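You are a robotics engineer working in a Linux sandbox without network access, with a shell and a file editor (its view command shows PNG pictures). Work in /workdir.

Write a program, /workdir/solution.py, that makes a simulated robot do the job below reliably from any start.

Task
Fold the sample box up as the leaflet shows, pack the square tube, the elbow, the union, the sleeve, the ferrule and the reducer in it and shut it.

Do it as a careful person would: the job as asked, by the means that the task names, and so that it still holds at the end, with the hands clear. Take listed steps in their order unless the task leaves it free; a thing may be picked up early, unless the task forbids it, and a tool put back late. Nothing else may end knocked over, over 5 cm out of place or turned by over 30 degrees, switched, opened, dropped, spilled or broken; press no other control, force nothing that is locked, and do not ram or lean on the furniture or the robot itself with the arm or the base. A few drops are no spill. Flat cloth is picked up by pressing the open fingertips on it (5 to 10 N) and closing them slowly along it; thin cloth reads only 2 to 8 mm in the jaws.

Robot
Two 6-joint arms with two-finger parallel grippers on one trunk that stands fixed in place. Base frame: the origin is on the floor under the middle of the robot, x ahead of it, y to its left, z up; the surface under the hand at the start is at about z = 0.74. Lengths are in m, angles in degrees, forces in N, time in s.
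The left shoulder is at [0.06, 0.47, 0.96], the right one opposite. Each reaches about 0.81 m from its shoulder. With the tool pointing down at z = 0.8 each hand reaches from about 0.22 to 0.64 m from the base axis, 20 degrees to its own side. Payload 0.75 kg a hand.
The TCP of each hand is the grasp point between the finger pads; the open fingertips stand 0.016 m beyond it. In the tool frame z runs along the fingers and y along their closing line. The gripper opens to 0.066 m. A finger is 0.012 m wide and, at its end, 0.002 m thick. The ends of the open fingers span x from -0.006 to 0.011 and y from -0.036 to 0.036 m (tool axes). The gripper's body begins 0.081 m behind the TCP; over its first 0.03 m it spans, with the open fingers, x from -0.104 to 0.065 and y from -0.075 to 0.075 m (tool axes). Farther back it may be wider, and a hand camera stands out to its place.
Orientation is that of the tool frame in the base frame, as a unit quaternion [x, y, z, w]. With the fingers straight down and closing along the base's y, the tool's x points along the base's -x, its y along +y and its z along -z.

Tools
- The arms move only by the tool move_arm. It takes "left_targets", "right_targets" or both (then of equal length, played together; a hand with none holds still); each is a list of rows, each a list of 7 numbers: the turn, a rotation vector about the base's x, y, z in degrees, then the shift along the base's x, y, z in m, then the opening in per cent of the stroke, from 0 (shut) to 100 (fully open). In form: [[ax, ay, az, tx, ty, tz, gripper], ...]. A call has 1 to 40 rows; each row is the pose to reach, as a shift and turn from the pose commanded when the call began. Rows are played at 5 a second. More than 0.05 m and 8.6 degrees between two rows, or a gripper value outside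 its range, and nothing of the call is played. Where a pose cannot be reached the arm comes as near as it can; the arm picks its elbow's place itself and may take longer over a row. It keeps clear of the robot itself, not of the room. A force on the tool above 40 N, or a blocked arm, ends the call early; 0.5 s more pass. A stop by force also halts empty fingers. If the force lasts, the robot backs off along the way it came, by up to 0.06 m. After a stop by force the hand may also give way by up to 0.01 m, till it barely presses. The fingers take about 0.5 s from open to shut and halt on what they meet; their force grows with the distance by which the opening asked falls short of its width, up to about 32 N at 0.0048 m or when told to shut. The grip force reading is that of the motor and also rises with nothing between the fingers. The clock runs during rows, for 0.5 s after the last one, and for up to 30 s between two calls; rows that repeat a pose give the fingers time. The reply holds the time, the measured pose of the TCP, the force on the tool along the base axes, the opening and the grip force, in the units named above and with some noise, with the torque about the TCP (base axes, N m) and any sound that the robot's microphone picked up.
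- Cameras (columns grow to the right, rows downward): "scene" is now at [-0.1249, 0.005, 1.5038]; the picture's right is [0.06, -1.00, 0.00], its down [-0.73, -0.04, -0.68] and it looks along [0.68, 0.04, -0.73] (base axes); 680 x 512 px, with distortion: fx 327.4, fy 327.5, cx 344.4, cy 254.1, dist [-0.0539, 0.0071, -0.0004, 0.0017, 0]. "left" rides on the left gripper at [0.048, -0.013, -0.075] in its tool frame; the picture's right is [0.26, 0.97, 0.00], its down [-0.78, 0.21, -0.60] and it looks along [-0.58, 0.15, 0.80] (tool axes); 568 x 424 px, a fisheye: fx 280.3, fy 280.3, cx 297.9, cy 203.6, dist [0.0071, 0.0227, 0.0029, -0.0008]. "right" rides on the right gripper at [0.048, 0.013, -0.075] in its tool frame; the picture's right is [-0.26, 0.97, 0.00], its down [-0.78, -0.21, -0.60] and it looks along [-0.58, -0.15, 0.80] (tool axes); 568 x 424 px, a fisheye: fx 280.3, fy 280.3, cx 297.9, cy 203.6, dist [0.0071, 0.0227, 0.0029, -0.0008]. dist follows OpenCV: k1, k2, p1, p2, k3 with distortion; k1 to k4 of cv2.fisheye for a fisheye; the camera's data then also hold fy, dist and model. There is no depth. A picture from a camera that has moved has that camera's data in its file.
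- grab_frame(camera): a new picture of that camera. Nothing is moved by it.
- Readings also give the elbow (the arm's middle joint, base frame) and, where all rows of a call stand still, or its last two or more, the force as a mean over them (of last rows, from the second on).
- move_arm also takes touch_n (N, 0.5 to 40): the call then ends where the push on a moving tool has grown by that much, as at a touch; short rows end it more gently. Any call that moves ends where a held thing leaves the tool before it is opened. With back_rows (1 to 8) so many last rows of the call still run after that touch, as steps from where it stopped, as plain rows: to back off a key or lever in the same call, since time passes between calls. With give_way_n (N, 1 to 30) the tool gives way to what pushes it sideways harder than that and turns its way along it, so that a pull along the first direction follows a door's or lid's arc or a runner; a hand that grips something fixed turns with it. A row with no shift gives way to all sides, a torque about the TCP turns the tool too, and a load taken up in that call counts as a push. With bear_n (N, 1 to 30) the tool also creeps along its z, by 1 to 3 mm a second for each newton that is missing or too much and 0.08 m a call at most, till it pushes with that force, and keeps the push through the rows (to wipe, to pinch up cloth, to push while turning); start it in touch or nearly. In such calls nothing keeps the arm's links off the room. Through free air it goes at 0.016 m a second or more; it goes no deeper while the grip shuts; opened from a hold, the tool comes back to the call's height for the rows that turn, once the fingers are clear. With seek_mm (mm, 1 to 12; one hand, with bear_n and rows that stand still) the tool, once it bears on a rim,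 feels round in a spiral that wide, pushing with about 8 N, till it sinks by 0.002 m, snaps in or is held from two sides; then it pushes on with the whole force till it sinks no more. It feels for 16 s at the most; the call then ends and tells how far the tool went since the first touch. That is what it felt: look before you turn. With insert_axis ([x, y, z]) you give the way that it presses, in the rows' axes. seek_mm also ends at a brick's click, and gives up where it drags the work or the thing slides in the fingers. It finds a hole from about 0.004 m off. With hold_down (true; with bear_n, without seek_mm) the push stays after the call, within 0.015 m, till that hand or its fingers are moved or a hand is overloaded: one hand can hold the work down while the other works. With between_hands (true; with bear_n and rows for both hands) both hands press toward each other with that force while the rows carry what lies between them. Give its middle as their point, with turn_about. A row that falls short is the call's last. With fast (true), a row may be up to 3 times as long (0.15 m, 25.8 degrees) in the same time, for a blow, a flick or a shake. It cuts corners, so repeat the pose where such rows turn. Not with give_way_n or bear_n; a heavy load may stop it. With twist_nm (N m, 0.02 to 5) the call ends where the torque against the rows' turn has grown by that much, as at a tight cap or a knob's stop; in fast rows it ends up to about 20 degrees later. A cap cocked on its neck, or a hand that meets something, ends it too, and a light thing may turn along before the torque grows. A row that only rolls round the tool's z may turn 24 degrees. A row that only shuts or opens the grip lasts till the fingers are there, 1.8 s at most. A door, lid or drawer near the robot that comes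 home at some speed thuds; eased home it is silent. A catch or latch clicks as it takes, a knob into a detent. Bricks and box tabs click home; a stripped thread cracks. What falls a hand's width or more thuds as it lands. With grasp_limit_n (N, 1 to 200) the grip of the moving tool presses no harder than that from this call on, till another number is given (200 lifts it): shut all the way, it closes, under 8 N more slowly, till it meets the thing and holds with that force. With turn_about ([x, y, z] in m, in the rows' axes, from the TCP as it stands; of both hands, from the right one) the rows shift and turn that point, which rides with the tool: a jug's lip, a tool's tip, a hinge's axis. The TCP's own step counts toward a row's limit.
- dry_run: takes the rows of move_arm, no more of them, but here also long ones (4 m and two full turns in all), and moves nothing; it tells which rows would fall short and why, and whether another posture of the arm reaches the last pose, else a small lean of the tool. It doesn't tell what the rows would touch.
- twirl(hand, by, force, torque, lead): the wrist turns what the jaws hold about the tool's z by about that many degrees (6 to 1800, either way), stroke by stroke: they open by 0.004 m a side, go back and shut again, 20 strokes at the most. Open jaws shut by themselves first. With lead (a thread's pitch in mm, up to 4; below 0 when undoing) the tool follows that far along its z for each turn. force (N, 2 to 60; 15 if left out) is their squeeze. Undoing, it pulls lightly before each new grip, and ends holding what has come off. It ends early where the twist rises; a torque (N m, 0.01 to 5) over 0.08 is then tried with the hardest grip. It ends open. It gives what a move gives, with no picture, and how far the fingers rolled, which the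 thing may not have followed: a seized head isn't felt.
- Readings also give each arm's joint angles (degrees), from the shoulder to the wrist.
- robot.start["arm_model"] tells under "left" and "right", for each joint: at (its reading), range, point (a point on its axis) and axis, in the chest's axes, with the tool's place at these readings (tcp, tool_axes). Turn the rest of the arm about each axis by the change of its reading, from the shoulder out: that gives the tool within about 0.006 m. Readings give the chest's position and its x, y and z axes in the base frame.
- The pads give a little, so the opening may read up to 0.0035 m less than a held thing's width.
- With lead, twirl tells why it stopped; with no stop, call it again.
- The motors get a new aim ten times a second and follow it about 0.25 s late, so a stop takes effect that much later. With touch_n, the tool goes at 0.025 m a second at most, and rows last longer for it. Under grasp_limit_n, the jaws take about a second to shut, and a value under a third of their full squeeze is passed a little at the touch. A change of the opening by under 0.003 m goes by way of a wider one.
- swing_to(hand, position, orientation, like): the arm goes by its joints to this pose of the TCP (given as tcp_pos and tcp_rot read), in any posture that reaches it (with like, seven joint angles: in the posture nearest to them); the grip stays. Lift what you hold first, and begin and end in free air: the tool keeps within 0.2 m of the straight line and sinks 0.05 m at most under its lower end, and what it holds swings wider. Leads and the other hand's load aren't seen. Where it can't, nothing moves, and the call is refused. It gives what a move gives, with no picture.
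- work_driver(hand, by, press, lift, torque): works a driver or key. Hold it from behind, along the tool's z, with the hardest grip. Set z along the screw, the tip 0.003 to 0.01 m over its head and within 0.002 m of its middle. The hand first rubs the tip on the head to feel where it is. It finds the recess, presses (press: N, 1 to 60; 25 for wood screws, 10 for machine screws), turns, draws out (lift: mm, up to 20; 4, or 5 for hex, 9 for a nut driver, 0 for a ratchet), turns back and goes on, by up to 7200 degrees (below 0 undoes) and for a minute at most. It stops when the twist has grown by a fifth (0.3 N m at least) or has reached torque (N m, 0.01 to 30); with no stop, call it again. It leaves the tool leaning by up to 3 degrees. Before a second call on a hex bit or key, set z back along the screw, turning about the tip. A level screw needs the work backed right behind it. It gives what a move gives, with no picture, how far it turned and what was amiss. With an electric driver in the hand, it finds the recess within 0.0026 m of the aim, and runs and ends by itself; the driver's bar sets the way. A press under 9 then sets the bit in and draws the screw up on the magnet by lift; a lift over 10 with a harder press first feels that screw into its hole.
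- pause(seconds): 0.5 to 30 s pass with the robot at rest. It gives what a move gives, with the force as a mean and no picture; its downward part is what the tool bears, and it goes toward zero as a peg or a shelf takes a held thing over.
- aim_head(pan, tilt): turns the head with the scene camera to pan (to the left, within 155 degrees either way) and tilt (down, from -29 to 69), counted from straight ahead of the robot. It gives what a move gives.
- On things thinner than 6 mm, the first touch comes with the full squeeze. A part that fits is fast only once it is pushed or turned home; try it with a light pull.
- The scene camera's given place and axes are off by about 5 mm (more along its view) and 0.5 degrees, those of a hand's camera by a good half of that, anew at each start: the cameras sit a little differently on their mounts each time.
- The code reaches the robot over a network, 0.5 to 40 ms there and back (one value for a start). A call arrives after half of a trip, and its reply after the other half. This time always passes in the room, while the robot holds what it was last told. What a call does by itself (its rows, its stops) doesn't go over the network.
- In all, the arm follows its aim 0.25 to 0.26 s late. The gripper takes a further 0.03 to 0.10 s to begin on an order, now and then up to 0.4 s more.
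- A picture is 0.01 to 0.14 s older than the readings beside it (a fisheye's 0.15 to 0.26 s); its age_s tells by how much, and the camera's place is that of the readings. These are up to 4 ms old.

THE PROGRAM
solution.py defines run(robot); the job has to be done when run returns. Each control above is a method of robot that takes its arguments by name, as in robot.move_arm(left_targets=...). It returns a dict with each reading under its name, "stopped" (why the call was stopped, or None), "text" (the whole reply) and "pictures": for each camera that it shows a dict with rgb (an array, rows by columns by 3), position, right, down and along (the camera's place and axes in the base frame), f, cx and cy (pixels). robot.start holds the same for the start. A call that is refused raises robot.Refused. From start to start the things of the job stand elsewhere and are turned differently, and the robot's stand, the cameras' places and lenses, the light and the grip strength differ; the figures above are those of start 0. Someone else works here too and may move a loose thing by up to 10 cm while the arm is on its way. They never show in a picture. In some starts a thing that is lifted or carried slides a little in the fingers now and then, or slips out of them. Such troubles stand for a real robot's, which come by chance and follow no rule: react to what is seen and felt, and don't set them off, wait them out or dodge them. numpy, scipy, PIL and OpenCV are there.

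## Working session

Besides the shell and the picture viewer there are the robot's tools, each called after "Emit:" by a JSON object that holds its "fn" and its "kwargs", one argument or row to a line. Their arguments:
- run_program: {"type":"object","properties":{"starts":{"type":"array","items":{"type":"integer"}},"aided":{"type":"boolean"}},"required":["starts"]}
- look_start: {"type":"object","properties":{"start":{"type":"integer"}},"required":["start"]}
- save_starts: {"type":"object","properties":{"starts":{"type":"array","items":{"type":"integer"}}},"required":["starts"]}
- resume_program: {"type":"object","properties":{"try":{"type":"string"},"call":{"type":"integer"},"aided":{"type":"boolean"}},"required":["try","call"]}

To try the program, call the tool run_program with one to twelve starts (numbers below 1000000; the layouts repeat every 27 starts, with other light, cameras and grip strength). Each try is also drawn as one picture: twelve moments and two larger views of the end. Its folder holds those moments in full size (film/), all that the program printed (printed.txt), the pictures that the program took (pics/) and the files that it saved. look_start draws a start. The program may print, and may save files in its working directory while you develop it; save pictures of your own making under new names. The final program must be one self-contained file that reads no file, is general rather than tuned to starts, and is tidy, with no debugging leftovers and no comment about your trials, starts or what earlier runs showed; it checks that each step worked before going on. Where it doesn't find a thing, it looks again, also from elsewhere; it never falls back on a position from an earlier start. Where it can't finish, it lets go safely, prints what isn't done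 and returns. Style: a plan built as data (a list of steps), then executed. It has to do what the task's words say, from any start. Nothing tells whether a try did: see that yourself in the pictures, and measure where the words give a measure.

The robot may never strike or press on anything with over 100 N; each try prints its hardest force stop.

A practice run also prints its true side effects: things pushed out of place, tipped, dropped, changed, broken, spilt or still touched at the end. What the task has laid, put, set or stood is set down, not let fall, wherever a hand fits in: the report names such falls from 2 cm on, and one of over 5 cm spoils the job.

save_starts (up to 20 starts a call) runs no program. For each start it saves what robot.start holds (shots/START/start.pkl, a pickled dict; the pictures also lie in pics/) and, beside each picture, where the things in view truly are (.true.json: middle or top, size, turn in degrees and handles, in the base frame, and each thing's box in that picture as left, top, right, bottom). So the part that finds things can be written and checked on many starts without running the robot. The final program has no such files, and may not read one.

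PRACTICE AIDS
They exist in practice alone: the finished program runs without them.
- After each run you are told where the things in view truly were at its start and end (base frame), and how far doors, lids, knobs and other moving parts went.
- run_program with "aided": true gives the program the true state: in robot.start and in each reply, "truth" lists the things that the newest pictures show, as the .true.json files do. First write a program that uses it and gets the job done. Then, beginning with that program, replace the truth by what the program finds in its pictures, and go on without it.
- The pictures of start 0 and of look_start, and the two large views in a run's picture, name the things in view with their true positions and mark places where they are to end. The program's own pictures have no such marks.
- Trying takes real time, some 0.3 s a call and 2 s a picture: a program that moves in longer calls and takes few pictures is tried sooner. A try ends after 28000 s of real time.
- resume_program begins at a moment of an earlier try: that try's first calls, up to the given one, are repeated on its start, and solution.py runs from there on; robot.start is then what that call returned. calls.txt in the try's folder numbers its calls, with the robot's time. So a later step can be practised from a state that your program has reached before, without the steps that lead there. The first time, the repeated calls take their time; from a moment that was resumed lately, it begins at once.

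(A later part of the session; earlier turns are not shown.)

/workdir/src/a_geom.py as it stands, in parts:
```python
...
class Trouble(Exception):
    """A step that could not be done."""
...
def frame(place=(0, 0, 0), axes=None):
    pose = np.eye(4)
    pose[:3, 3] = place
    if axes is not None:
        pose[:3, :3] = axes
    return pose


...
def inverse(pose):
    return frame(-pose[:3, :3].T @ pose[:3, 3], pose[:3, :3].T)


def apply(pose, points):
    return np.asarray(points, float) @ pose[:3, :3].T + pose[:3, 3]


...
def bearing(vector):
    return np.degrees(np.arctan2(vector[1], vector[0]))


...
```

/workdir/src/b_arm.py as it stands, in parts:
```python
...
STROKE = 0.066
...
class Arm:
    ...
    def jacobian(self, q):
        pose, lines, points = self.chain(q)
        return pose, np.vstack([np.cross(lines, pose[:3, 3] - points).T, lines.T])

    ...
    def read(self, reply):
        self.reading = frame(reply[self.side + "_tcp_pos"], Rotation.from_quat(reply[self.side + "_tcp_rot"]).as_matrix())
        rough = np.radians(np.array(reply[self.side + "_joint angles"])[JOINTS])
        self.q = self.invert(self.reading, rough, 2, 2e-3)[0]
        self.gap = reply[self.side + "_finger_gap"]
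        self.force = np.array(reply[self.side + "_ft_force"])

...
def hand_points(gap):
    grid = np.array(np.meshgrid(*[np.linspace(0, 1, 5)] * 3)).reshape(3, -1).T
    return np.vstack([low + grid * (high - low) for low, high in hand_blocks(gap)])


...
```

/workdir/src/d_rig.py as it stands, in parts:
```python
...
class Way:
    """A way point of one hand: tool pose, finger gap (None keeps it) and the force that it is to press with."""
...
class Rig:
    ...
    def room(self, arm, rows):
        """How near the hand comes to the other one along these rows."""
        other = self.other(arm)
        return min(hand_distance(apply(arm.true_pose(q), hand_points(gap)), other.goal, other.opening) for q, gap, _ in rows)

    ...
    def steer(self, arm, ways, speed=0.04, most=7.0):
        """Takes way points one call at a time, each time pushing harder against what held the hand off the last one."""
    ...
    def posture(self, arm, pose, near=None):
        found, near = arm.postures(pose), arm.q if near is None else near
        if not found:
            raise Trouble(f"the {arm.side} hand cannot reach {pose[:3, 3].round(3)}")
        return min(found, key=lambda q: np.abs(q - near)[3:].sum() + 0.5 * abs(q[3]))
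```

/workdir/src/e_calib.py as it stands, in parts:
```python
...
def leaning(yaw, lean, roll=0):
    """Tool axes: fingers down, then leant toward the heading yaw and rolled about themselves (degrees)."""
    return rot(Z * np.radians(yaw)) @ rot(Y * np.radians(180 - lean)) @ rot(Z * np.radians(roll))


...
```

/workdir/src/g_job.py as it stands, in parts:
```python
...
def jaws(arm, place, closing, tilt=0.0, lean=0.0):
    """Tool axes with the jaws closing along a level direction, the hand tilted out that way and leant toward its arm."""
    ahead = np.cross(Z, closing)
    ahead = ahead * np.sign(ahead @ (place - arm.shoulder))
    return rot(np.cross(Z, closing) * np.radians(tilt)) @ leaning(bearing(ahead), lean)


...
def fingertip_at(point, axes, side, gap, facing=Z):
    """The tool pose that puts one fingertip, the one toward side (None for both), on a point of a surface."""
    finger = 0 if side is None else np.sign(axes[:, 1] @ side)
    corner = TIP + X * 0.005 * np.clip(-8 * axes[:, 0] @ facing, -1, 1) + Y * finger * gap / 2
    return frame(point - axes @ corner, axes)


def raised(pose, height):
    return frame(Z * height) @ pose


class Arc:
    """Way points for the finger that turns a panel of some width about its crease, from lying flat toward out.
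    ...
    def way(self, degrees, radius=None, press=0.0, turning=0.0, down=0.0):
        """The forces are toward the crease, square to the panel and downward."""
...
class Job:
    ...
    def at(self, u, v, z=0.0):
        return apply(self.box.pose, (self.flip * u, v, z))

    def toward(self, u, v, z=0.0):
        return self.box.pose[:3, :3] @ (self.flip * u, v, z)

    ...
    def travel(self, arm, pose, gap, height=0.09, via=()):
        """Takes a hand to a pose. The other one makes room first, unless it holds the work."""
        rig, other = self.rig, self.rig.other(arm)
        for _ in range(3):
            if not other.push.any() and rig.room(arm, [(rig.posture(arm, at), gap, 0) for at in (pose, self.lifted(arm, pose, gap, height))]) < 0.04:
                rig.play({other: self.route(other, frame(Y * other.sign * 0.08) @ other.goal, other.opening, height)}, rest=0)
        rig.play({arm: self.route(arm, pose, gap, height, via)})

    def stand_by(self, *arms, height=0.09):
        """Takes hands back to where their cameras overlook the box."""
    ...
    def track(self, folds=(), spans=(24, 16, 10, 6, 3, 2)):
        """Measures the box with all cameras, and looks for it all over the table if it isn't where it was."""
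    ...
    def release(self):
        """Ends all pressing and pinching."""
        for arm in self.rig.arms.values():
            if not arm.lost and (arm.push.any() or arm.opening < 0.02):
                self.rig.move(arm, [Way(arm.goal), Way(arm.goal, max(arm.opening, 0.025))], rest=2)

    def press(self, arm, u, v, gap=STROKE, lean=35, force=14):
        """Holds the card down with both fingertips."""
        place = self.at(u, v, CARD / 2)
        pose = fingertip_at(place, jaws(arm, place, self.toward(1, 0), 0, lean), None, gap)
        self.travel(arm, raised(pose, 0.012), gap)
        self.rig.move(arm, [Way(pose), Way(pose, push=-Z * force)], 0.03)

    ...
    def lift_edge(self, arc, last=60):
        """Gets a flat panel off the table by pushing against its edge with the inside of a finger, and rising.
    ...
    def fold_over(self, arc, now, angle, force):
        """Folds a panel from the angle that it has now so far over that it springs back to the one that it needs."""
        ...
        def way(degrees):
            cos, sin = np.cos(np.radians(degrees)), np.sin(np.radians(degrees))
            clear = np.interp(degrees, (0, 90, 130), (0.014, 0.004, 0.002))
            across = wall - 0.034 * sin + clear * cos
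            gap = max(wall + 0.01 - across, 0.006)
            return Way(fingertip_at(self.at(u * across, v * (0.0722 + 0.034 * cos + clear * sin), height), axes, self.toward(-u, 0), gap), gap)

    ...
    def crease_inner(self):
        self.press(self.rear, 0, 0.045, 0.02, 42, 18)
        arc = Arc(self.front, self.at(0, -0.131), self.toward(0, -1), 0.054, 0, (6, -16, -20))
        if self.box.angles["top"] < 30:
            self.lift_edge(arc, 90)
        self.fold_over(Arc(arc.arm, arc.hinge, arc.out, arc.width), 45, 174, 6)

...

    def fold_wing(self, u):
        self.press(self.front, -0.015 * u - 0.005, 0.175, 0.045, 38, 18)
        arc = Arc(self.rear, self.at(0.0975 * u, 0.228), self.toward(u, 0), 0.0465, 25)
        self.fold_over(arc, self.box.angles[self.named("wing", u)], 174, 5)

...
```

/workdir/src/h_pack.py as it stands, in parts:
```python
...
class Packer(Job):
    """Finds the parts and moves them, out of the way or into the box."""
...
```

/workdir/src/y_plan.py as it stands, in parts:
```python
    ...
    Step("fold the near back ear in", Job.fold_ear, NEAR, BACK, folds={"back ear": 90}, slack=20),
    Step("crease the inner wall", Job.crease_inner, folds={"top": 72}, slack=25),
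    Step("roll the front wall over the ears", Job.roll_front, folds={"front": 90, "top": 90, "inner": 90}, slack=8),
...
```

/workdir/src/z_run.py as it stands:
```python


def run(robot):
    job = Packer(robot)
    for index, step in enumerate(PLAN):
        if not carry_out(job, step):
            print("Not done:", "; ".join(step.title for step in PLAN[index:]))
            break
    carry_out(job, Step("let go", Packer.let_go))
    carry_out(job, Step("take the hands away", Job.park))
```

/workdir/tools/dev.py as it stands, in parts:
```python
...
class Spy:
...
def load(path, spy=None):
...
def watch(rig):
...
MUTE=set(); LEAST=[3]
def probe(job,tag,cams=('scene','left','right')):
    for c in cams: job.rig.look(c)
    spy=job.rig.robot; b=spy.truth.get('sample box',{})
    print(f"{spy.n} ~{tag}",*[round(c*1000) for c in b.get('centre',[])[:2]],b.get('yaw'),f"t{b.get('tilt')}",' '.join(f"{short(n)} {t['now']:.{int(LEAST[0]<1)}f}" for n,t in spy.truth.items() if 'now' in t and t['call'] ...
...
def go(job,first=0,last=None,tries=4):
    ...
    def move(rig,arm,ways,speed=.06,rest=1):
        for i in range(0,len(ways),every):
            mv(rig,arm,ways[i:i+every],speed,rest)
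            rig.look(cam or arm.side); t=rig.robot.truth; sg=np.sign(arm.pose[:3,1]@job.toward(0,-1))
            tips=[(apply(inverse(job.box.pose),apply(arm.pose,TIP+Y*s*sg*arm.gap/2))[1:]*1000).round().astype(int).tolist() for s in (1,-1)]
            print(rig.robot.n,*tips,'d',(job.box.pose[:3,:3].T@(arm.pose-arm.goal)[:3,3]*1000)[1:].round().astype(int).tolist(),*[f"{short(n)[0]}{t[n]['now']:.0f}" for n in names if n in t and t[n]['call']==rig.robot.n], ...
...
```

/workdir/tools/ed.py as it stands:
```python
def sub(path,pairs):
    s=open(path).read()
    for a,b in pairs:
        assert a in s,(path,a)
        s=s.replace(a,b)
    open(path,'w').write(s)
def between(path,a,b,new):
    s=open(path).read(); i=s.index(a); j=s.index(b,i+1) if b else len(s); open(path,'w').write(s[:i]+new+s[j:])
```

```bash
cd /workdir && cut -c1-200 runs/059_start12/printed.txt | head -40; cut -c1-220 runs/038_start12/printed.txt | head -24; cut -c1-220 runs/039_start12/printed.txt | head -14
```

```text
168 tip [-195, -2] d [-1, -1] g66 front 0 top 0 inner 0
170 tip [-189, -2] d [-4, -1] g66 front 0 top -0 inner -0
172 tip [-189, -2] d [0, 0] g66 front 0 top -0 inner -0
174 tip [-189, -1] d [0, 0] g66 front 0 top -0 inner -0
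176 tip [-188, 0] d [0, 1] g66 front 1 top -0 inner -0
178 tip [-188, 1] d [1, 0] g66 front 1 top -0 inner -0
180 tip [-187, 7] d [0, -2] g66 front 3 top 2 inner 2
182 tip [-183, 21] d [2, 2] g66 front -0 top 12 inner 13
184 tip [-176, 29] d [4, 1] g66 front 0 top 16 inner 22
186 tip [-166, 39] d [3, 0] g66 front 12 top 15 inner 21
188 tip [-153, 50] d [3, 1] g66 front 18 top 19 inner 24
190 tip [-179, 50] d [0, 0] g66 front 3 top 4 inner 7
192 tip [-196, 24] d [0, 1] g66 front 3 top 4 inner 7
   new 175 {"left joints allow a turn about the tool's z of": [220.0, -130.0], "right joints allow a turn about the tool's z of": [280.0, -60.0]}
   new 176 {"left joints allow a turn about the tool's z of": [220.0, -130.0], "right joints allow a turn about the tool's z of": [280.0, -60.0]}
   new 177 {"left joints allow a turn about the tool's z of": [220.0, -120.0], "right joints allow a turn about the tool's z of": [280.0, -60.0]}
   new 178 {"left joints allow a turn about the tool's z of": [210.0, -130.0], "right joints allow a turn about the tool's z of": [280.0, -60.0]}
   new 179 {"left joints allow a turn about the tool's z of": [210.0, -130.0], "right joints allow a turn about the tool's z of": [280.0, -60.0]}
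   new 180 {"left joints allow a turn about the tool's z of": [160.0, -190.0], "right joints allow a turn about the tool's z of": [280.0, -60.0]}
   new 181 {"left joints allow a turn about the tool's z of": [160.0, -190.0], "right joints allow a turn about the tool's z of": [280.0, -60.0]}
   new 182 {"left joints allow a turn about the tool's z of": [160.0, -180.0], "right joints allow a turn about the tool's z of": [280.0, -60.0]}
   new 183 {"left joints allow a turn about the tool's z of": [160.0, -190.0], "right joints allow a turn about the tool's z of": [280.0, -60.0]}
   new 184 {"left joints allow a turn about the tool's z of": [190.0, -150.0], "right joints allow a turn about the tool's z of": [280.0, -60.0]}
   new 185 {"left joints allow a turn about the tool's z of": [200.0, -140.0], "right joints allow a turn about the tool's z of": [280.0, -60.0]}
   new 186 {"left joints allow a turn about the tool's z of": [210.0, -140.0], "right joints allow a turn about the tool's z of": [280.0, -60.0]}
   new 187 {"left joints allow a turn about the tool's z of": [210.0, -130.0], "right joints allow a turn about the tool's z of": [280.0, -60.0]}
   new 188 {"left joints allow a turn about the tool's z of": [210.0, -130.0], "right joints allow a turn about the tool's z of": [280.0, -60.0]}
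   new 189 {"left joints allow a turn about the tool's z of": [210.0, -130.0], "right joints allow a turn about the tool's z of": [280.0, -60.0]}
   new 190 {"left joints allow a turn about the tool's z of": [210.0, -130.0], "right joints allow a turn about the tool's z of": [280.0, -60.0]}
   new 191 {"left joints allow a turn about the tool's z of": [210.0, -130.0], "right joints allow a turn about the tool's z of": [280.0, -70.0], 'stopped in row 3 (left hand)': 'the held thing left the tool; th
  [191 move_arm t=286.2] stopped in row 3 (left hand): the held t ['stopped in row 3 (left hand): the held thing left the tool; the commanded pose is now the measured one']
   new 194 {"left joints allow a turn about the tool's z of": [220.0, -130.0], "right joints allow a turn about the tool's z of": [280.0, -60.0]}
195 ~rolled 404 7 180.0 t0 Lside 89 inner 96 Rfe 90 Lfe 90 top 77 front 89 l d[-2, -2, -6] F[14, -16, -6] g11
   new 196 {"left joints allow a turn about the tool's z of": [220.0, -130.0], "right joints allow a turn about the tool's z of": [280.0, -60.0]}
198 ~shut 404 7 180.0 t0 Lside 89 inner 106 Rfe 90 Lfe 90 top 73 front 90 l d[-3, 0, -5] F[0, -2, -8] g7
   new 199 {"left joints allow a turn about the tool's z of": [220.0, -130.0], "right joints allow a turn about the tool's z of": [280.0, -60.0]}
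   new 200 {"left joints allow a turn about the tool's z of": [130.0, -210.0], "right joints allow a turn about the tool's z of": [280.0, -60.0]}
   new 190 {'stopped in row 2 (left hand)': 'the held thing left the tool; the commanded pose is now the measured one'}
  [190 move_arm t=285.1] stopped in row 2 (left hand): the held t ['stopped in row 2 (left hand): the held thing left the tool; the commanded pose is now the measured one']
   ! 197 left ['hands 0.015'] ['roll_front', 'seat_tabs', 'move']
198 ~rocked 405 7 179.0 t0 inner 107 top 74 front 90 l d[0, -1, 4] F[-14, 17, 6] g7
   ! 199 left ['hands 0.015'] ['roll_front', 'seat_tabs', 'move']
200 ~let 405 7 179.0 t0 inner 105 top 73 front 90 l d[0, 0, 0] F[-12, 14, 2] g14
   ! 201 left ['hands 0.015'] ['roll_front', 'seat_tabs', 'move']
   ! 203 left ['hands 0.015'] ['roll_front', 'seat_tabs', 'move']
  [203 move_arm t=299.6] None ['heard: click, click']
204 ~rocked 405 7 180.0 t0 inner 93 top 87 front 90 l d[-1, 0, 0] F[-14, 18, 2] g7
   ! 205 left ['hands 0.015'] ['roll_front', 'seat_tabs', 'move']
206 ~let 405 7 179.0 t0 inner 92 top 87 front 90 l d[0, 0, 0] F[-10, 10, 2] g14
   ! 207 left ['hands 0.015'] ['roll_front', 'seat_tabs', 'move']
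211 track 0.85: box 400 5 -179.5 / 401 3 180 t0 | front 91/90 top 86/87 inner 92/92 Rside 89 Rfe 88/90 Rbe 92/92 Lside 89 Lfe 93 Lbe 91
```

```bash
cd /workdir && awk '/def lift_edge/,/def fold_side/' runs/034_start12/solution.py; awk '/def crease_inner/,/def roll_front/' runs/034_start12/solution.py; awk '/^class Arc/,/^class Job/' runs/034_start12/solution.py; awk '/def crease_inner/,/def roll_front/' runs/058_start12/solution.py
```

```text
    def lift_edge(self, arc, room=0.006):
        """Gets a flat panel off the table by pushing against its edge with the inside of a finger, and rising.

        The first, small lift only leaves the edge a little open, where the finger's pad takes it better.
        """
        rig, arm, width = self.rig, arc.arm, arc.width

        def beyond():
            return (arm.goal - arm.pose)[:3, 3] @ arc.out

        above = Way(raised(arc.way(0, width + room).pose, 0.008), STROKE)
        self.travel(arm, above.pose, STROKE)
        for attempt in range(7):
            rig.move(arm, [arc.way(0, width + 0.006, down=4)], 0.03)
            rig.move(arm, [arc.way(0, width, 7.5, down=4)], 0.01, rest=2)
            touch = beyond()
            rig.move(arm, [arc.way(0, width, 6, down=2), arc.way(0, width, 5), arc.way(2.5, width, 5)], 0.01)
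            if attempt and beyond() < touch + 0.004:
                rig.move(arm, [arc.way(12, width, 6, 1.5)], 0.015)
                print("lift", attempt, round(touch * 1000, 1), round(beyond() * 1000, 1))
                if beyond() < touch + 0.005:
                    return
            slipped = beyond() > touch + 0.004
            rig.move(arm, [arc.way(12, width - 0.005), above] if slipped else [arc.way(2.5, width + 0.006)], 0.04, rest=0)
        raise Trouble("an edge could not be lifted off the table")

    def fold_over(self, arc, angle, force):
        """Folds a flat panel so far over that it springs back to about upright."""
        self.lift_edge(arc)
        ways = arc.rising() + [arc.way(a, turning=2) for a in np.linspace(75, angle, 8)] + [arc.way(angle, down=force)]
        self.rig.move(arc.arm, ways, 0.035, rest=2)
        self.probe("folded", ("scene",))
        self.rig.move(arc.arm, [arc.way(a) for a in np.linspace(angle, 70, 6)], 0.06)
        self.probe("back", ("scene",))
        self.stand_by(arc.arm)
        self.probe("away", ("scene",))

    def fold_side(self, u):
    def crease_inner(self):
        self.press(self.rear, 0, 0.045, 0.02, 42, 18)
        self.fold_over(Arc(self.front, self.at(0, -0.131), self.toward(0, -1), 0.054), 174, 6)
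        self.box.angles |= {"top": 70, "inner": 4}
        self.track({"front": 10, "top": 15, "inner": 5})

    def roll_front(self):
class Arc:
    """Way points for the finger that turns a panel of some width about its crease, from lying flat toward out."""

    def __init__(self, arm, hinge, out, width, lean=0.0):
        self.arm, self.hinge, self.out, self.width, self.lean = arm, hinge, out, width, lean

    def way(self, degrees, radius=None, press=0.0, turning=0.0, down=0.0):
        """The forces are toward the crease, square to the panel and downward."""
        along = self.out * np.cos(np.radians(degrees)) + Z * np.sin(np.radians(degrees))
        behind = self.out * np.sin(np.radians(degrees)) - Z * np.cos(np.radians(degrees))
        axes = jaws(self.arm, self.hinge, self.out, np.interp(degrees, (10, 45), (6, 14)), np.interp(degrees, (30, 100), (0, self.lean)))
        gap = np.interp(degrees, (95, 135), (STROKE, 0.025))
        point = self.hinge + along * (radius or self.width - 0.013) + behind * CARD / 2
        return Way(fingertip_at(point, axes, self.out, gap), gap, -along * press - behind * turning - Z * down)

    def rising(self):
        """From a lifted edge on, till the finger is behind the panel."""
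        return [self.way(degrees, self.width - less, press, 2) for degrees, less, press in
                ((20, 0.001, 5), (32, 0.002, 4), (45, 0.005, 2), (60, 0.013, 0))]


# ---------------------------------------------------------------- the job

class Job:
    def crease_inner(self):
        self.press(self.rear, 0, 0.045, 0.02, 42, 18)
        self.fold_over(Arc(self.front, self.at(0, -0.131), self.toward(0, -1), 0.054), self.box.angles["top"], 174, 6)

    def roll_front(self):
```

View /workdir/runs/061_start7/film.png

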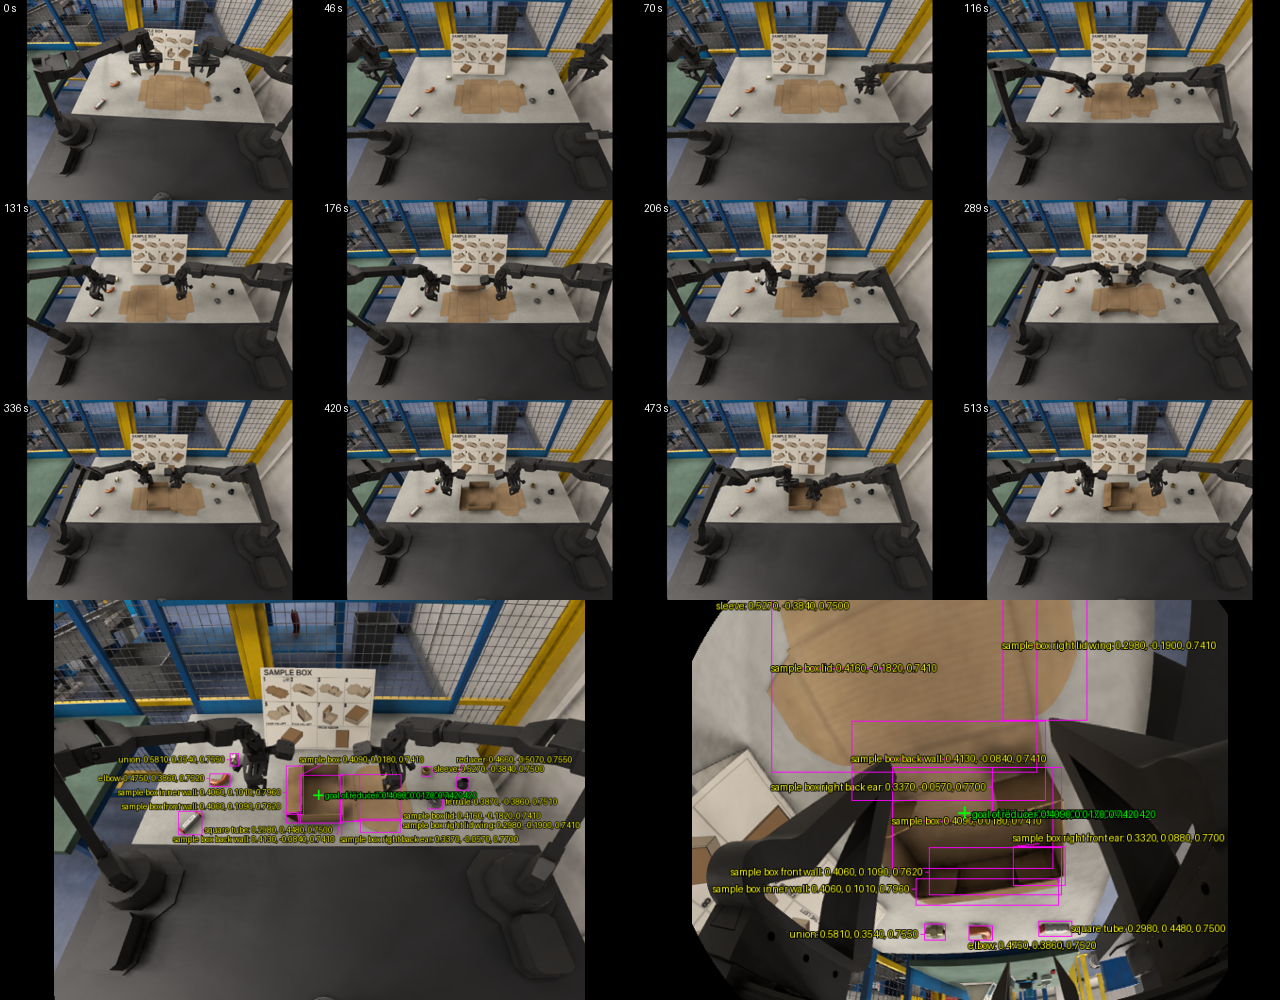

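```bash
cd /workdir && cat tools/lib.py tools/ed.py tools/build.py; ls runs/061_start7/*.pkl | tr '\n' ' '; sed -n 1,80p src/a_geom.py
```

```text
import glob,pickle,json,os,sys
from PIL import Image,ImageDraw
for f in sorted(glob.glob('/workdir/src/[a-y]_*.py')): exec(compile(open(f).read(),f,'exec'))
np.set_printoptions(precision=4,suppress=True,linewidth=200)
def loadpic(png):
    d=json.load(open(png[:-4]+'.json')); d['rgb']=np.array(Image.open(png).convert('RGB')); return Picture(d)
def truth(s):
    seen={}
    for c in ['scene','left','right']:
        for t in json.load(open(f'/workdir/shots/{s}/pics/000_{c}.true.json'))['things']: seen.setdefault(t['name'],t)
    return seen
def unpack_pic(d):
    rgb=cv2.imdecode(np.frombuffer(d['png'],np.uint8),1); P=d['pose']
    p=Picture(dict(rgb=rgb,right=P[:3,0],down=P[:3,1],along=P[:3,2],position=P[:3,3],f=d['focal'][0],fy=d['focal'][1],cx=d['centre'][0],cy=d['centre'][1],dist=d['dist'],model='fisheye' if d['fisheye'] else None))
    dark = p.light < np.percentile(p.light, 90) - 0.95
    dark &= p.warmth < np.median(p.warmth[dark]) + 0.3
    p.hidden = cv2.dilate(cv2.morphologyEx(dark.astype(np.float32), cv2.MORPH_OPEN, np.ones((4, 4))), np.ones((5, 5)))
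    return p
def true_pose(n,t):
    c=np.array(t['centre']); P=frame((c[0],c[1],TABLE))@turn(Z,t['yaw'])
    if n=='elbow': P=P@turn(Z,45)@frame((0,-.0105,0))
    return P
def sub(path,pairs):
    s=open(path).read()
    for a,b in pairs:
        assert a in s,(path,a)
        s=s.replace(a,b)
    open(path,'w').write(s)
def between(path,a,b,new):
    s=open(path).read(); i=s.index(a); j=s.index(b,i+1) if b else len(s); open(path,'w').write(s[:i]+new+s[j:])
import glob,sys
s=''.join(open(f).read() for f in sorted(glob.glob('/workdir/src/[a-y]_*.py')))
if len(sys.argv)>1:
    s+=open('/workdir/tools/dev.py').read()+open(sys.argv[1]).read()
else: s+=open('/workdir/src/z_run.py').read()
open('/workdir/solution.py','w').write(s); compile(s,'solution.py','exec')
runs/061_start7/part031.pkl runs/061_start7/part038.pkl runs/061_start7/part040.pkl runs/061_start7/part047.pkl runs/061_start7/part049.pkl runs/061_start7/part056.pkl runs/061_start7/s0_27.pkl runs/061_start7/s1_29.pkl runs/061_start7/s2_56.pkl runs/061_start7/s3_92.pkl runs/061_start7/s4_136.pkl runs/061_start7/s5_153.pkl runs/061_start7/s6_163.pkl runs/061_start7/s7_173.pkl runs/061_start7/s8_183.pkl runs/061_start7/s9_234.pkl runs/061_start7/view062.pkl runs/061_start7/view068.pkl runs/061_start7/view092.pkl runs/061_start7/view098.pkl runs/061_start7/view104.pkl runs/061_start7/view136.pkl runs/061_start7/view142.pkl runs/061_start7/view153.pkl runs/061_start7/view163.pkl runs/061_start7/view173.pkl runs/061_start7/view183.pkl runs/061_start7/view234.pkl runs/061_start7/view240.pkl runs/061_start7/view343.pkl import re
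from functools import cached_property
from itertools import combinations

import cv2
import numpy as np
from scipy.ndimage import gaussian_filter, map_coordinates, median_filter
from scipy.optimize import least_squares
from scipy.spatial.distance import cdist
from scipy.spatial.transform import Rotation

TABLE = 0.74
CARD = 0.0016
X, Y, Z = np.eye(3)


class Trouble(Exception):
    """A step that could not be done."""


class Halted(Trouble):
    """A move that ended early."""


# ---------------------------------------------------------------- geometry

def unit(v):
    v = np.asarray(v, float)
    return v / (np.linalg.norm(v, axis=-1, keepdims=True) + 1e-12)


def rot(vector):
    """Rotation matrix of a rotation vector in radians."""
    return cv2.Rodrigues(np.asarray(vector, float))[0]


def rotvec(matrix):
    return Rotation.from_matrix(matrix).as_rotvec()


def frame(place=(0, 0, 0), axes=None):
    pose = np.eye(4)
    pose[:3, 3] = place
    if axes is not None:
        pose[:3, :3] = axes
    return pose


def turn(axis, degrees, pivot=(0, 0, 0)):
    """The rigid motion that turns about an axis through a pivot."""
    axes = rot(unit(axis) * np.radians(degrees))
    return frame(pivot - axes @ np.asarray(pivot, float), axes)


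def inverse(pose):
    return frame(-pose[:3, :3].T @ pose[:3, 3], pose[:3, :3].T)


def apply(pose, points):
    return np.asarray(points, float) @ pose[:3, :3].T + pose[:3, 3]


def twist(values):
    """A small motion given as rotation vector and shift."""
    return frame(values[3:6], rot(values[:3]))


def blend(first, second, share):
    step = rotvec(second[:3, :3] @ first[:3, :3].T)
    return frame(first[:3, 3] + share * (second[:3, 3] - first[:3, 3]), rot(step * share) @ first[:3, :3])


def apart(first, second):
    """Distance and angle (degrees) between two poses."""
    return (np.linalg.norm(first[:3, 3] - second[:3, 3]),
            np.degrees(np.linalg.norm(rotvec(second[:3, :3] @ first[:3, :3].T))))


def wrap(degrees):
    return (degrees + 180) % 360 - 180
```

```bash
cd /workdir && cat src/h_pack.py
```

```text
# ---------------------------------------------------------------- moving the parts

# Where each part fits into the tray with room for the fingers: x and y from its middle, and the turn.
SLOTS = {"square tube": (-0.047, 0.02, 42), "elbow": (0.01, 0.015, 51), "union": (0.058, 0.019, 0),
         "sleeve": (0.01, -0.028, -86), "ferrule": (0.058, -0.03, 90), "reducer": (-0.046, -0.033, 90)}
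CARRY = 0.085


def spread(xs, ys, yaws):
    """Poses on the table at every combination of x, y and turn."""
    poses = np.array([turn(Z, yaw) for yaw in yaws])[None, None].repeat(len(xs), 0).repeat(len(ys), 1)
    poses[..., 0, 3], poses[..., 1, 3], poses[..., 2, 3] = np.array(xs)[:, None, None], np.array(ys)[:, None], TABLE
    return poses.reshape(-1, 4, 4)


def strain(arm, tools):
    """What speaks against these tool poses: a turned wrist, a stretched or cramped arm, the robot's own base."""
    wrist = (tools[:, :3, 3] - 0.2 * tools[:, :3, 2] - arm.shoulder)[:, :2]
    roll = np.abs(wrap(bearing(-tools[:, :2, 0].T) - bearing(wrist.T)))
    reach = np.linalg.norm(wrist, axis=1)
    nearest = (tools[:, 0, :3] @ hand_blocks(STROKE).reshape(-1, 3).T).min(1) + tools[:, 0, 3]
    return roll / 180 + 500 * np.maximum(reach - 0.572, 0) + 100 * ((roll > 160) | (reach > 0.59) | (reach < 0.17) | (nearest < 0.195))


class Packer(Job):
    """Finds the parts and moves them, out of the way or into the box."""

    def __init__(self, robot):
        super().__init__(robot)
        self.parts, self.held = {}, None

    def survey(self):
        """Finds all the parts with the head camera. For those that it misses, the hands look from above."""
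        self.park()
        sights = search_table(self.rig.look("scene"), KINDS, self.table)
        for x, y in ((self.box.pose[0, 3], 0), (0.4, 0.4), (0.58, 0.35), (0.52, 0.12)):
            for arm in self.rig.arms.values():
                if len(best_sights(sights)) < len(KINDS):
                    self.overlook(arm, np.array([x, y * arm.sign or self.box.pose[1, 3], TABLE]))
                    sights += search_table(self.rig.look(arm.side), KINDS, self.table)
        found = best_sights(sights)
        self.parts |= found
        self.surveyed(sights)
        if len(found) < len(KINDS):
            raise Trouble("not found: " + ", ".join(name for name in KINDS if name not in found))

    def overlook(self, arm, place):
        """Takes a hand high over a place, where its camera looks down on it."""
        pose = frame(place + Z * 0.13, leaning(bearing(place - arm.shoulder), max(least_lean(arm, place), 15)))
        self.travel(arm, self.lifted(arm, pose, STROKE, 0.09), STROKE)
        self.rig.move(arm, [Way(arm.goal)])

    def in_box(self, name):
        return (np.abs(apply(inverse(self.box.pose), self.parts[name][:3, 3])[:2]) < (0.088, 0.062)).all()

    def in_the_way(self, points):
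        """Which sets of points lie where the hands work, or where the flat box passes on its way there."""
        first = self.square(0.38, 0.1)
        passed = [corners + 0.01 * Z for share in np.linspace(0, 1, 12)
                  for corners in Box(blend(self.box.pose, first, share), self.box.angles).corners().values()]
        x, y = points[..., 0], points[..., 1] * self.front.sign
        return ((x < 0.61) & (y > -0.36) & (y < 0.32)).any(-1) | (Ground(passed).room(points * (1, 1, 0) + Z * TABLE) < 0.025)

    def clear(self):
        """Sets those parts aside that are in the way of the folding, the ones that lie farthest out first."""
        for name in sorted(KINDS, key=lambda name: -abs(self.parts[name][1, 3])):
            if self.in_the_way(apply(self.parts[name], KINDS[name].points)):
                self.set_aside(name)

    def plan_move(self, name, places, costs, holds):
        """The cheapest way to move a part to one of some places: the arm, its grip, the part's turn in it and the place."""
        kind, pose = KINDS[name], self.parts[name]
        ground = Ground([piece for other, at in self.parts.items() if other != name for piece in KINDS[other].pieces(at)]
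                        + list(self.box.corners().values()))
        skews = (0, -15, 15, -30, 30) if kind.period and len(holds) > 3 else (0,)
        turns = [(yaw, skew) for yaw in range(0, 360, kind.period or 15) for skew in skews]
        picks = np.array([pose @ turn(Z, yaw + skew) for yaw, skew in turns])

        def judge(arm, poses, hold, points, wanted):
            cost = strain(arm, poses @ hold)
            near = poses[cost < 100]
            room = ground.room(points @ near[:, :3, :3].transpose(0, 2, 1) + near[:, None, :3, 3])
            cost[cost < 100] += 1000 * np.maximum(wanted - room, 0) + 15 * (room == 0)
            return cost

        best = (100, None)
        for lean, tilt in holds:
            for yaw in range(0, kind.period or 180, 180):
                hold = fingertip_at(Z * kind.height, rot(Z * np.radians(yaw)) @ rot(X * np.radians(tilt)) @ leaning(0, lean), None, 0)
                for arm in self.rig.arms.values():
                    taking = (judge(arm, picks, hold, apply(hold, hand_skin(kind.opening(0.02))), 0.006)
                              + np.abs(turns)[:, 1] / 4 + lean / 4 + abs(tilt))
                    if taking.min() + costs.min() < best[0]:
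                        leaving = costs + judge(arm, places, hold, np.vstack([kind.points[::2], apply(hold, hand_skin(kind.opening(0.008)))]), 0.005)
                        if taking.min() + leaving.min() < best[0]:
                            best = (taking.min() + leaving.min(), (arm, hold, turns[taking.argmin()], places[leaving.argmin()]))
        return best[1]

    def sight(self, arm, name, distance):
        """Measures a part with the camera of the hand that is over it. Tells how far it lies from where it was thought to."""
        kind, before = KINDS[name], self.parts[name]
        picture = self.rig.look(arm.side)
        score, pose = refine_part(picture, kind, before, distance)
        self.sighted(name, picture, score, pose, before)
        if score < SURE:
            raise Trouble(f"the {name} is not where it should be")
        change = bearing((inverse(before) @ pose)[:3, 0])
        change = (change + kind.period / 2) % kind.period - kind.period / 2 if kind.period else 0
        self.parts[name] = frame(pose[:3, 3], (before @ turn(Z, change))[:3, :3])
        return apart(before, self.parts[name])

    def move_part(self, name, places, costs, holds):
        """Takes a close look at a part, grips it and sets it down in the best of some places. Tells whether it can."""
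        rig, kind = self.rig, KINDS[name]
        for _ in range(3):
            move = self.plan_move(name, places, costs, holds)
            if move is None:
                return False
            arm, hold, turned, place = move
            self.travel(arm, raised(self.parts[name] @ turn(Z, sum(turned)) @ hold, 0.055), STROKE, 0.06)
            distance, angle = self.sight(arm, name, 0.05)
            if distance < 0.012 and angle < 15:
                break
        grip, gap = self.parts[name] @ turn(Z, sum(turned)) @ hold, STROKE if turned[1] else kind.opening(0.02)
        rig.move(arm, [Way(raised(grip, 0.035), gap), Way(grip, gap)], 0.05)
        self.held = name, arm, grip
        rig.move(arm, [Way(grip, kind.width + 0.004), Way(grip, 0)], rest=3)
        self.check_hold()
        above = raised(place @ hold, CARRY - 0.01)
        self.travel(arm, above, 0, CARRY, self.round_lid(grip, above))
        self.check_hold()
        self.set_down(place @ hold)
        self.parts[name] = place
        self.sight(arm, name, 0.02)
        return True

    def check_hold(self):
        name, arm, _ = self.held
        self.say(f"gap {arm.gap * 1000:.1f}")
        if arm.gap < 0.008:
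            self.held = None
            raise Trouble(f"the {name} is not in the fingers")

    def set_down(self, pose):
        name, arm, _ = self.held
        self.rig.move(arm, [Way(raised(pose, 0.001))], 0.06, rest=2)
        self.rig.move(arm, [Way(arm.goal, min(max(arm.gap, KINDS[name].width) + 0.008, STROKE))], rest=3)
        self.held = None
        self.rig.move(arm, [Way(raised(pose, CARRY - 0.01))], 0.08, rest=2)

    def let_go(self):
        """Puts a part that is in the fingers back where it was taken, and frees both hands from the box."""
        if self.held and self.held[1].gap > 0.008:
            _, arm, grip = self.held
            self.travel(arm, raised(grip, 0.05), 0, CARRY)
            self.set_down(grip)
        self.held = None
        self.release()

    def round_lid(self, first, last):
        """Stops that lead a loaded hand round the far side of the raised lid."""
        if self.box.angles["back"] < 12 or apply(inverse(self.box.pose), first[:3, 3])[1] < 0.1 or apply(inverse(self.box.pose), last[:3, 3])[1] > 0.1:
            return []
        stops = [self.at(0.19, 0.3, CARRY), self.at(0.18, 0.1, CARRY)]
        return [frame(stop, last[:3, :3]) for stop in stops]

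    def set_aside(self, name):
        """Moves a part to a free place beside the box, within easy reach."""
        near, (low, high) = self.parts[name][:3, 3], self.table[:, 1]
        places = spread(np.arange(max(0.3, self.table[0, 0] + 0.06), 0.6, 0.02), np.arange(low + 0.055, high - 0.055, 0.02), range(0, 360, 30))
        places = places[(np.abs(places[:, 1, 3]) < 0.56) & (places[:, 1, 3] * near[1] > 0)]
        places = places[~self.in_the_way(1.2 * KINDS[name].points[::4] @ places[:, :3, :3].transpose(0, 2, 1) + places[:, None, :3, 3])]
        others = np.array([pose[:3, 3] for other, pose in self.parts.items() if other != name])
        costs = 200 * np.maximum(0.1 - cdist(places[:, :3, 3], others).min(1), 0) + 5 * np.linalg.norm(places[:, :3, 3] - near, axis=1)
        if not len(places) or not self.move_part(name, places, costs, [(lean, tilt) for tilt in (0, -8, 8) for lean in range(0, 46, 9)]):
            raise Trouble(f"the {name} cannot be set aside")

    def pack(self, name):
        """Sets a part into the tray, as near to its slot as there is room. One that lies too far off is fetched nearer first."""
        x, y, yaw = SLOTS[name]
        steps = np.arange(-40, 41) * 0.004
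        places = spread(x + steps[np.abs(x + steps) < 0.072], y + steps[np.abs(y + steps) < 0.045], yaw + np.arange(0, 360, 15))
        outline = KINDS[name].points[:, :2] @ places[:, :2, :2].transpose(0, 2, 1) + places[:, None, :2, 3]
        places = places[(np.abs(outline) < (0.087, 0.057)).all((1, 2))]
        costs = (400 * np.hypot(places[:, 0, 3] - x, places[:, 1, 3] - y)
                 + np.abs(wrap((bearing(places[:, :2, 0].T) - yaw) * (1 if name == "elbow" else 2))) / 40)
        places = frame(self.box.pose[:3, 3] - Z * (TABLE - CARD / 2)) @ turn(Z, bearing(self.toward(1, 0))) @ places
        for _ in range(2):
            if self.in_box(name) or self.move_part(name, places, costs, [(0, 0), (7, 0), (14, 0)]):
                return
            self.set_aside(name)
        raise Trouble(f"the {name} cannot be set into the box")
```

```bash
cd /workdir && sed -n 80,100p src/a_geom.py; cat > /tmp/t1.py <<'E'
exec(open('/workdir/tools/lib.py').read()); exec(open('/workdir/tools/dev.py').read())
for run,f in (('061_start7','s9_234'),('061_start0','s9_269')):
    job=load(f'/workdir/runs/{run}/{f}.pkl'); rig=job.rig; F,R=job.front,job.rear
    for u in (0.03,0.05):
        place=job.at(u,-0.0724,0.016); F.goal=fingertip_at(place,jaws(F,place,job.toward(0,-1),0),None,0); F.opening=0.006
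        print(np.degrees(rig.posture(F,F.goal)).round())
        for ur in (-0.055,-0.07):
          for lean in (40,50):
            for mode in (0,1):
                p=job.at(ur,-0.071,0.058)
                axes=leaning(bearing(p-R.shoulder),lean) if mode else jaws(R,p,job.toward(1,0),0,lean)
                pose=frame(p-axes@(0.0105,0,0.005),axes); q=rig.posture(R,pose)
                pts=apply(inverse(job.box.pose),apply(pose,hand_points(0)[:375]))
                print(run,u,ur,lean,mode,'room %.3f'%rig.room(R,[(q,0.006,0)]),np.degrees(q).round(),'low',pts[:,2].min().round(3),'xmin',apply(pose,hand_points(0))[:,0].min().round(3), 'tau',(R.jacobian(q)[1][:3].T@(-Z*25)).round(1))
E
python3 /tmp/t1.py
```

```text
    return (degrees + 180) % 360 - 180


def heading(degrees):
    return np.array([np.cos(np.radians(degrees)), np.sin(np.radians(degrees)), 0.0])


def bearing(vector):
    return np.degrees(np.arctan2(vector[1], vector[0]))


def tool_axes(along, closing):
    """Tool axes with the fingers along one direction and their closing line nearest to another."""
    z = unit(along)
    y = unit(closing - z * np.dot(closing, z))
    return np.column_stack([np.cross(y, z), y, z])


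# ---------------------------------------------------------------- pictures

class Picture:
[44. 51. 64. -0. 65. 38.]
061_start7 0.03 -0.055 40 0 room 0.000 [ 55.  49.  70.  45.  32. -68.] low 0.08 xmin 0.282 tau [ 0.  16.   9.4 -1.6  1.3  0. ]
061_start7 0.03 -0.055 40 1 room 0.000 [62. 46. 77.  3. 16. -3.] low 0.08 xmin 0.247 tau [ 0.  16.1  9.7 -0.1  3.3  0. ]
061_start7 0.03 -0.055 50 0 room 0.000 [ 54.  48.  78.  75.  27. -97.] low 0.064 xmin 0.283 tau [ 0.  15.9  9.3 -1.8 -0.4  0. ]
061_start7 0.03 -0.055 50 1 room 0.001 [ 62.  44.  85.  27.  -1. -27.] low 0.064 xmin 0.237 tau [ 0.  16.   9.7  0.   3.5  0. ]
061_start7 0.03 -0.07 40 0 room 0.000 [ 57.  47.  73.  46.  30. -68.] low 0.08 xmin 0.267 tau [ 0.  15.8  9.3 -1.5  1.3  0. ]
061_start7 0.03 -0.07 40 1 room 0.011 [63. 45. 79.  3. 15. -3.] low 0.08 xmin 0.233 tau [ 0.  15.9  9.6 -0.1  3.3  0. ]
061_start7 0.03 -0.07 50 0 room 0.000 [ 55.  46.  81.  78.  26. -99.] low 0.064 xmin 0.268 tau [ 0.  15.7  9.3 -1.7 -0.5  0. ]
061_start7 0.03 -0.07 50 1 room 0.016 [63. 43. 87.  4. -2. -3.] low 0.064 xmin 0.225 tau [ 0.  15.8  9.6  0.   3.9  0. ]
[43. 54. 58. -0. 68. 37.]
061_start7 0.05 -0.055 40 0 room 0.000 [ 55.  49.  70.  45.  32. -68.] low 0.08 xmin 0.282 tau [ 0.  16.   9.4 -1.6  1.3  0. ]
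061_start7 0.05 -0.055 40 1 room 0.016 [62. 46. 77.  3. 16. -3.] low 0.08 xmin 0.247 tau [ 0.  16.1  9.7 -0.1  3.3  0. ]
061_start7 0.05 -0.055 50 0 room 0.000 [ 54.  48.  78.  75.  27. -97.] low 0.064 xmin 0.283 tau [ 0.  15.9  9.3 -1.8 -0.4  0. ]
061_start7 0.05 -0.055 50 1 room 0.021 [ 62.  44.  85.  27.  -1. -27.] low 0.064 xmin 0.237 tau [ 0.  16.   9.7  0.   3.5  0. ]
061_start7 0.05 -0.07 40 0 room 0.014 [ 57.  47.  73.  46.  30. -68.] low 0.08 xmin 0.267 tau [ 0.  15.8  9.3 -1.5  1.3  0. ]
061_start7 0.05 -0.07 40 1 room 0.031 [63. 45. 79.  3. 15. -3.] low 0.08 xmin 0.233 tau [ 0.  15.9  9.6 -0.1  3.3  0. ]
061_start7 0.05 -0.07 50 0 room 0.015 [ 55.  46.  81.  78.  26. -99.] low 0.064 xmin 0.268 tau [ 0.  15.7  9.3 -1.7 -0.5  0. ]
061_start7 0.05 -0.07 50 1 room 0.036 [63. 43. 87.  4. -2. -3.] low 0.064 xmin 0.225 tau [ 0.  15.8  9.6  0.   3.9  0. ]
[47. 50. 67. -4. 64. 46.]
061_start0 0.03 -0.055 40 0 room 0.000 [ 57.  48.  73.  41.  34. -66.] low 0.08 xmin 0.274 tau [ 0.  15.5  8.9 -1.6  1.3  0. ]
061_start0 0.03 -0.055 40 1 room 0.000 [63. 45. 79. -2. 17.  1.] low 0.08 xmin 0.238 tau [ 0.  15.7  9.3  0.   3.1  0. ]
061_start0 0.03 -0.055 50 0 room 0.000 [ 55.  47.  80.  71.  30. -95.] low 0.064 xmin 0.274 tau [ 0.  15.4  8.9 -1.9 -0.4  0. ]
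061_start0 0.03 -0.055 50 1 room 0.001 [63. 44. 88. -2.  0.  1.] low 0.064 xmin 0.229 tau [ 0.  15.6  9.4  0.   3.7  0. ]
061_start0 0.03 -0.07 40 0 room 0.000 [ 58.  47.  76.  42.  32. -66.] low 0.08 xmin 0.259 tau [ 0.  15.3  8.9 -1.5  1.2  0. ]
061_start0 0.03 -0.07 40 1 room 0.011 [65. 44. 82. -2. 16.  1.] low 0.08 xmin 0.224 tau [ 0.  15.5  9.2  0.   3.1  0. ]
061_start0 0.03 -0.07 50 0 room 0.000 [ 57.  46.  83.  74.  28. -98.] low 0.064 xmin 0.259 tau [ 0.  15.3  8.8 -1.8 -0.5  0. ]
061_start0 0.03 -0.07 50 1 room 0.016 [65. 43. 90. -2. -1.  1.] low 0.064 xmin 0.218 tau [ 0.  15.5  9.3 -0.   3.7  0. ]
[46. 53. 61. -4. 67. 44.]
061_start0 0.05 -0.055 40 0 room 0.000 [ 57.  48.  73.  41.  34. -66.] low 0.08 xmin 0.274 tau [ 0.  15.5  8.9 -1.6  1.3  0. ]
061_start0 0.05 -0.055 40 1 room 0.016 [63. 45. 79. -2. 17.  1.] low 0.08 xmin 0.238 tau [ 0.  15.7  9.3  0.   3.1  0. ]
061_start0 0.05 -0.055 50 0 room 0.000 [ 55.  47.  80.  71.  30. -95.] low 0.064 xmin 0.274 tau [ 0.  15.4  8.9 -1.9 -0.4  0. ]
061_start0 0.05 -0.055 50 1 room 0.021 [63. 44. 88. -2.  0.  1.] low 0.064 xmin 0.229 tau [ 0.  15.6  9.4  0.   3.7  0. ]
061_start0 0.05 -0.07 40 0 room 0.014 [ 58.  47.  76.  42.  32. -66.] low 0.08 xmin 0.259 tau [ 0.  15.3  8.9 -1.5  1.2  0. ]
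061_start0 0.05 -0.07 40 1 room 0.031 [65. 44. 82. -2. 16.  1.] low 0.08 xmin 0.224 tau [ 0.  15.5  9.2  0.   3.1  0. ]
061_start0 0.05 -0.07 50 0 room 0.015 [ 57.  46.  83.  74.  28. -98.] low 0.064 xmin 0.259 tau [ 0.  15.3  8.8 -1.8 -0.5  0. ]
061_start0 0.05 -0.07 50 1 room 0.036 [65. 43. 90. -2. -1.  1.] low 0.064 xmin 0.218 tau [ 0.  15.5  9.3 -0.   3.7  0. ]
```

```bash
cd /workdir && cat > /tmp/ed1.py <<'E'
exec(open('/workdir/tools/ed.py').read())
between('src/g_job.py','    def crease_inner(self):','    def fold_wing(self, u):','''    def crease_inner(self):
        self.press(self.rear, 0, 0.045, 0.02, 42, 18)
        arc = Arc(self.front, self.at(0, -0.131), self.toward(0, -1), 0.054, 0, (6, -16, -20))
        if self.box.angles["top"] + self.box.angles["inner"] < 30:
            self.lift_edge(arc, 90)
        self.fold_over(Arc(arc.arm, arc.hinge, arc.out, arc.width), 45, 174, 6)

    def roll_front(self):
        """Stands the front wall up with one finger, while the other rolls the inner wall over the ears."""
        self.press(self.rear, 0, 0.045, 0.02, 42, 18)
        self.track()
        arm, out, u, now = self.front, self.toward(0, -1), 0.05, self.box.angles["front"]
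        arc = Arc(arm, self.at(u, -0.0746), out, 0.055)

        def grip(degrees):
            corner = self.at(u, -0.0746 - 0.0542 * np.cos(np.radians(degrees)), 0.0542 * np.sin(np.radians(degrees)))
            axes = jaws(arm, corner, out, -degrees / 6)
            return fingertip_at(corner - 0.03 * axes[:, 2], axes, None, 0)

        def span(outer, inner, inward, down=0.0):
            """Puts the fingertips on two places, each given as distance inside the wall's crease and height."""
            across = np.subtract(inner, outer)
            axes, gap = jaws(arm, arc.hinge, out, np.degrees(np.arctan2(across[1], across[0]))), np.linalg.norm(across)
            return Way(fingertip_at(self.at(u, outer[0] - 0.0746, outer[1]), axes, out, gap), gap, -out * inward - Z * down)

        if now < 13:
            self.travel(arm, grip(0), 0.04)
            self.rig.move(arm, [Way(grip(0), 0.008), Way(grip(0), 0)], rest=3)
            self.rig.move(arm, [Way(grip(a), 0, Z * 2) for a in (15, 30, 45)] + [Way(grip(25), 0)], 0.04)
            self.rig.move(arm, [Way(arm.goal, STROKE), arc.way(5, 0.08)], 0.05)
        else:
            self.travel(arm, arc.way(max(now - 25, 5), 0.08).pose, STROKE)
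        ways = [arc.way(a, r, 0, 2) for a, r in ((8, 0.056), (25, 0.052), (45, 0.048), (60, 0.042)) if a > now - 25]
        ways += [span(outer, np.add(outer, STROKE * 0.707), 2) for outer in ((-0.016, 0.04), (-0.006, 0.042), (-0.002, 0.042))]
        self.rig.move(arm, ways, 0.035)
        self.rig.move(arm, [span((-0.002, 0.042), (0.028, 0.072), 2)], rest=3)
        ways = []
        for share in np.linspace(0, 1, 8):
            down = np.radians(-10 + 95 * share)
            ways.append(span((-0.002 + 0.001 * share, max(0.041 - 0.022 * share, 0.024)),
                             (0.002 + 0.003 * share + 0.03 * np.cos(down), 0.055 - 0.03 * np.sin(down)), 2 - 2 * share, 2 * np.cos(down)))
        self.rig.steer(arm, ways)
        self.seat_tabs(u)
        self.release()
        self.stand_by(self.rear, arm)

    def seat_tabs(self, u):
        """Pinches the double wall shut and presses on its ridge with the other hand, till the tabs click into their slots."""
        rig, front, rear = self.rig, self.front, self.rear

        def pinch(tilt, gap):
            place = self.at(u, -0.0724, 0.018)
            return Way(fingertip_at(place, jaws(front, place, self.toward(0, -1), tilt), None, 0), gap, -Z * 2)

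        rig.clicks = 0
        rig.move(front, [pinch(0, front.gap + 0.004), pinch(0, 0)], rest=3)
        if front.gap > 0.014:
            raise Trouble("the inner wall did not come down")
        ridge, axes = self.at(-0.065, -0.071, 0.058), leaning(bearing(self.at(-0.065, -0.071) - rear.shoulder), 42)
        pose = frame(ridge - axes @ (0.0105, 0, 0.005), axes)
        rig.move(rear, [Way(rear.goal)], rest=0)
        self.travel(rear, raised(pose, 0.012), 0.006)
        self.probe("over")
        for force in (5, 12, 18, 24, 28):
            rig.move(rear, [Way(pose, push=-Z * force)], 0.02)
            self.probe(f"f{force} c{rig.clicks}")
            if rig.clicks >= 2:
                break
        for tilt, gap in ((0, 0.008), (6, 0), (-6, 0), (0, 0.01), (0, 0)):
            if rig.clicks < 2:
                rig.move(front, [pinch(tilt, gap)], rest=2)
                self.probe(f"{tilt} {gap} c{rig.clicks}")
        rig.move(rear, [Way(pose), Way(raised(pose, 0.012))], 0.03)
        self.probe("off")
        rig.move(front, [pinch(0, 0.03)], rest=2)
        self.probe("open")

''')
sub('src/y_plan.py',[('folds={"top": 72}, slack=25','folds={"inner": 85, "top": 8}, slack=30')])
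E
python3 /tmp/ed1.py && cat > exp/e12.py <<'E'

def run(robot):
    spy=Spy(robot); job=Packer(spy); watch(job.rig)
    if not go(job,0,10,tries=2): return
    MUTE.update('Rbe Lbe'.split())
    if not go(job,10,11,tries=2): return
    go(job,11,tries=2)
E
python3 tools/build.py exp/e12.py
```

```text
(no output)
```

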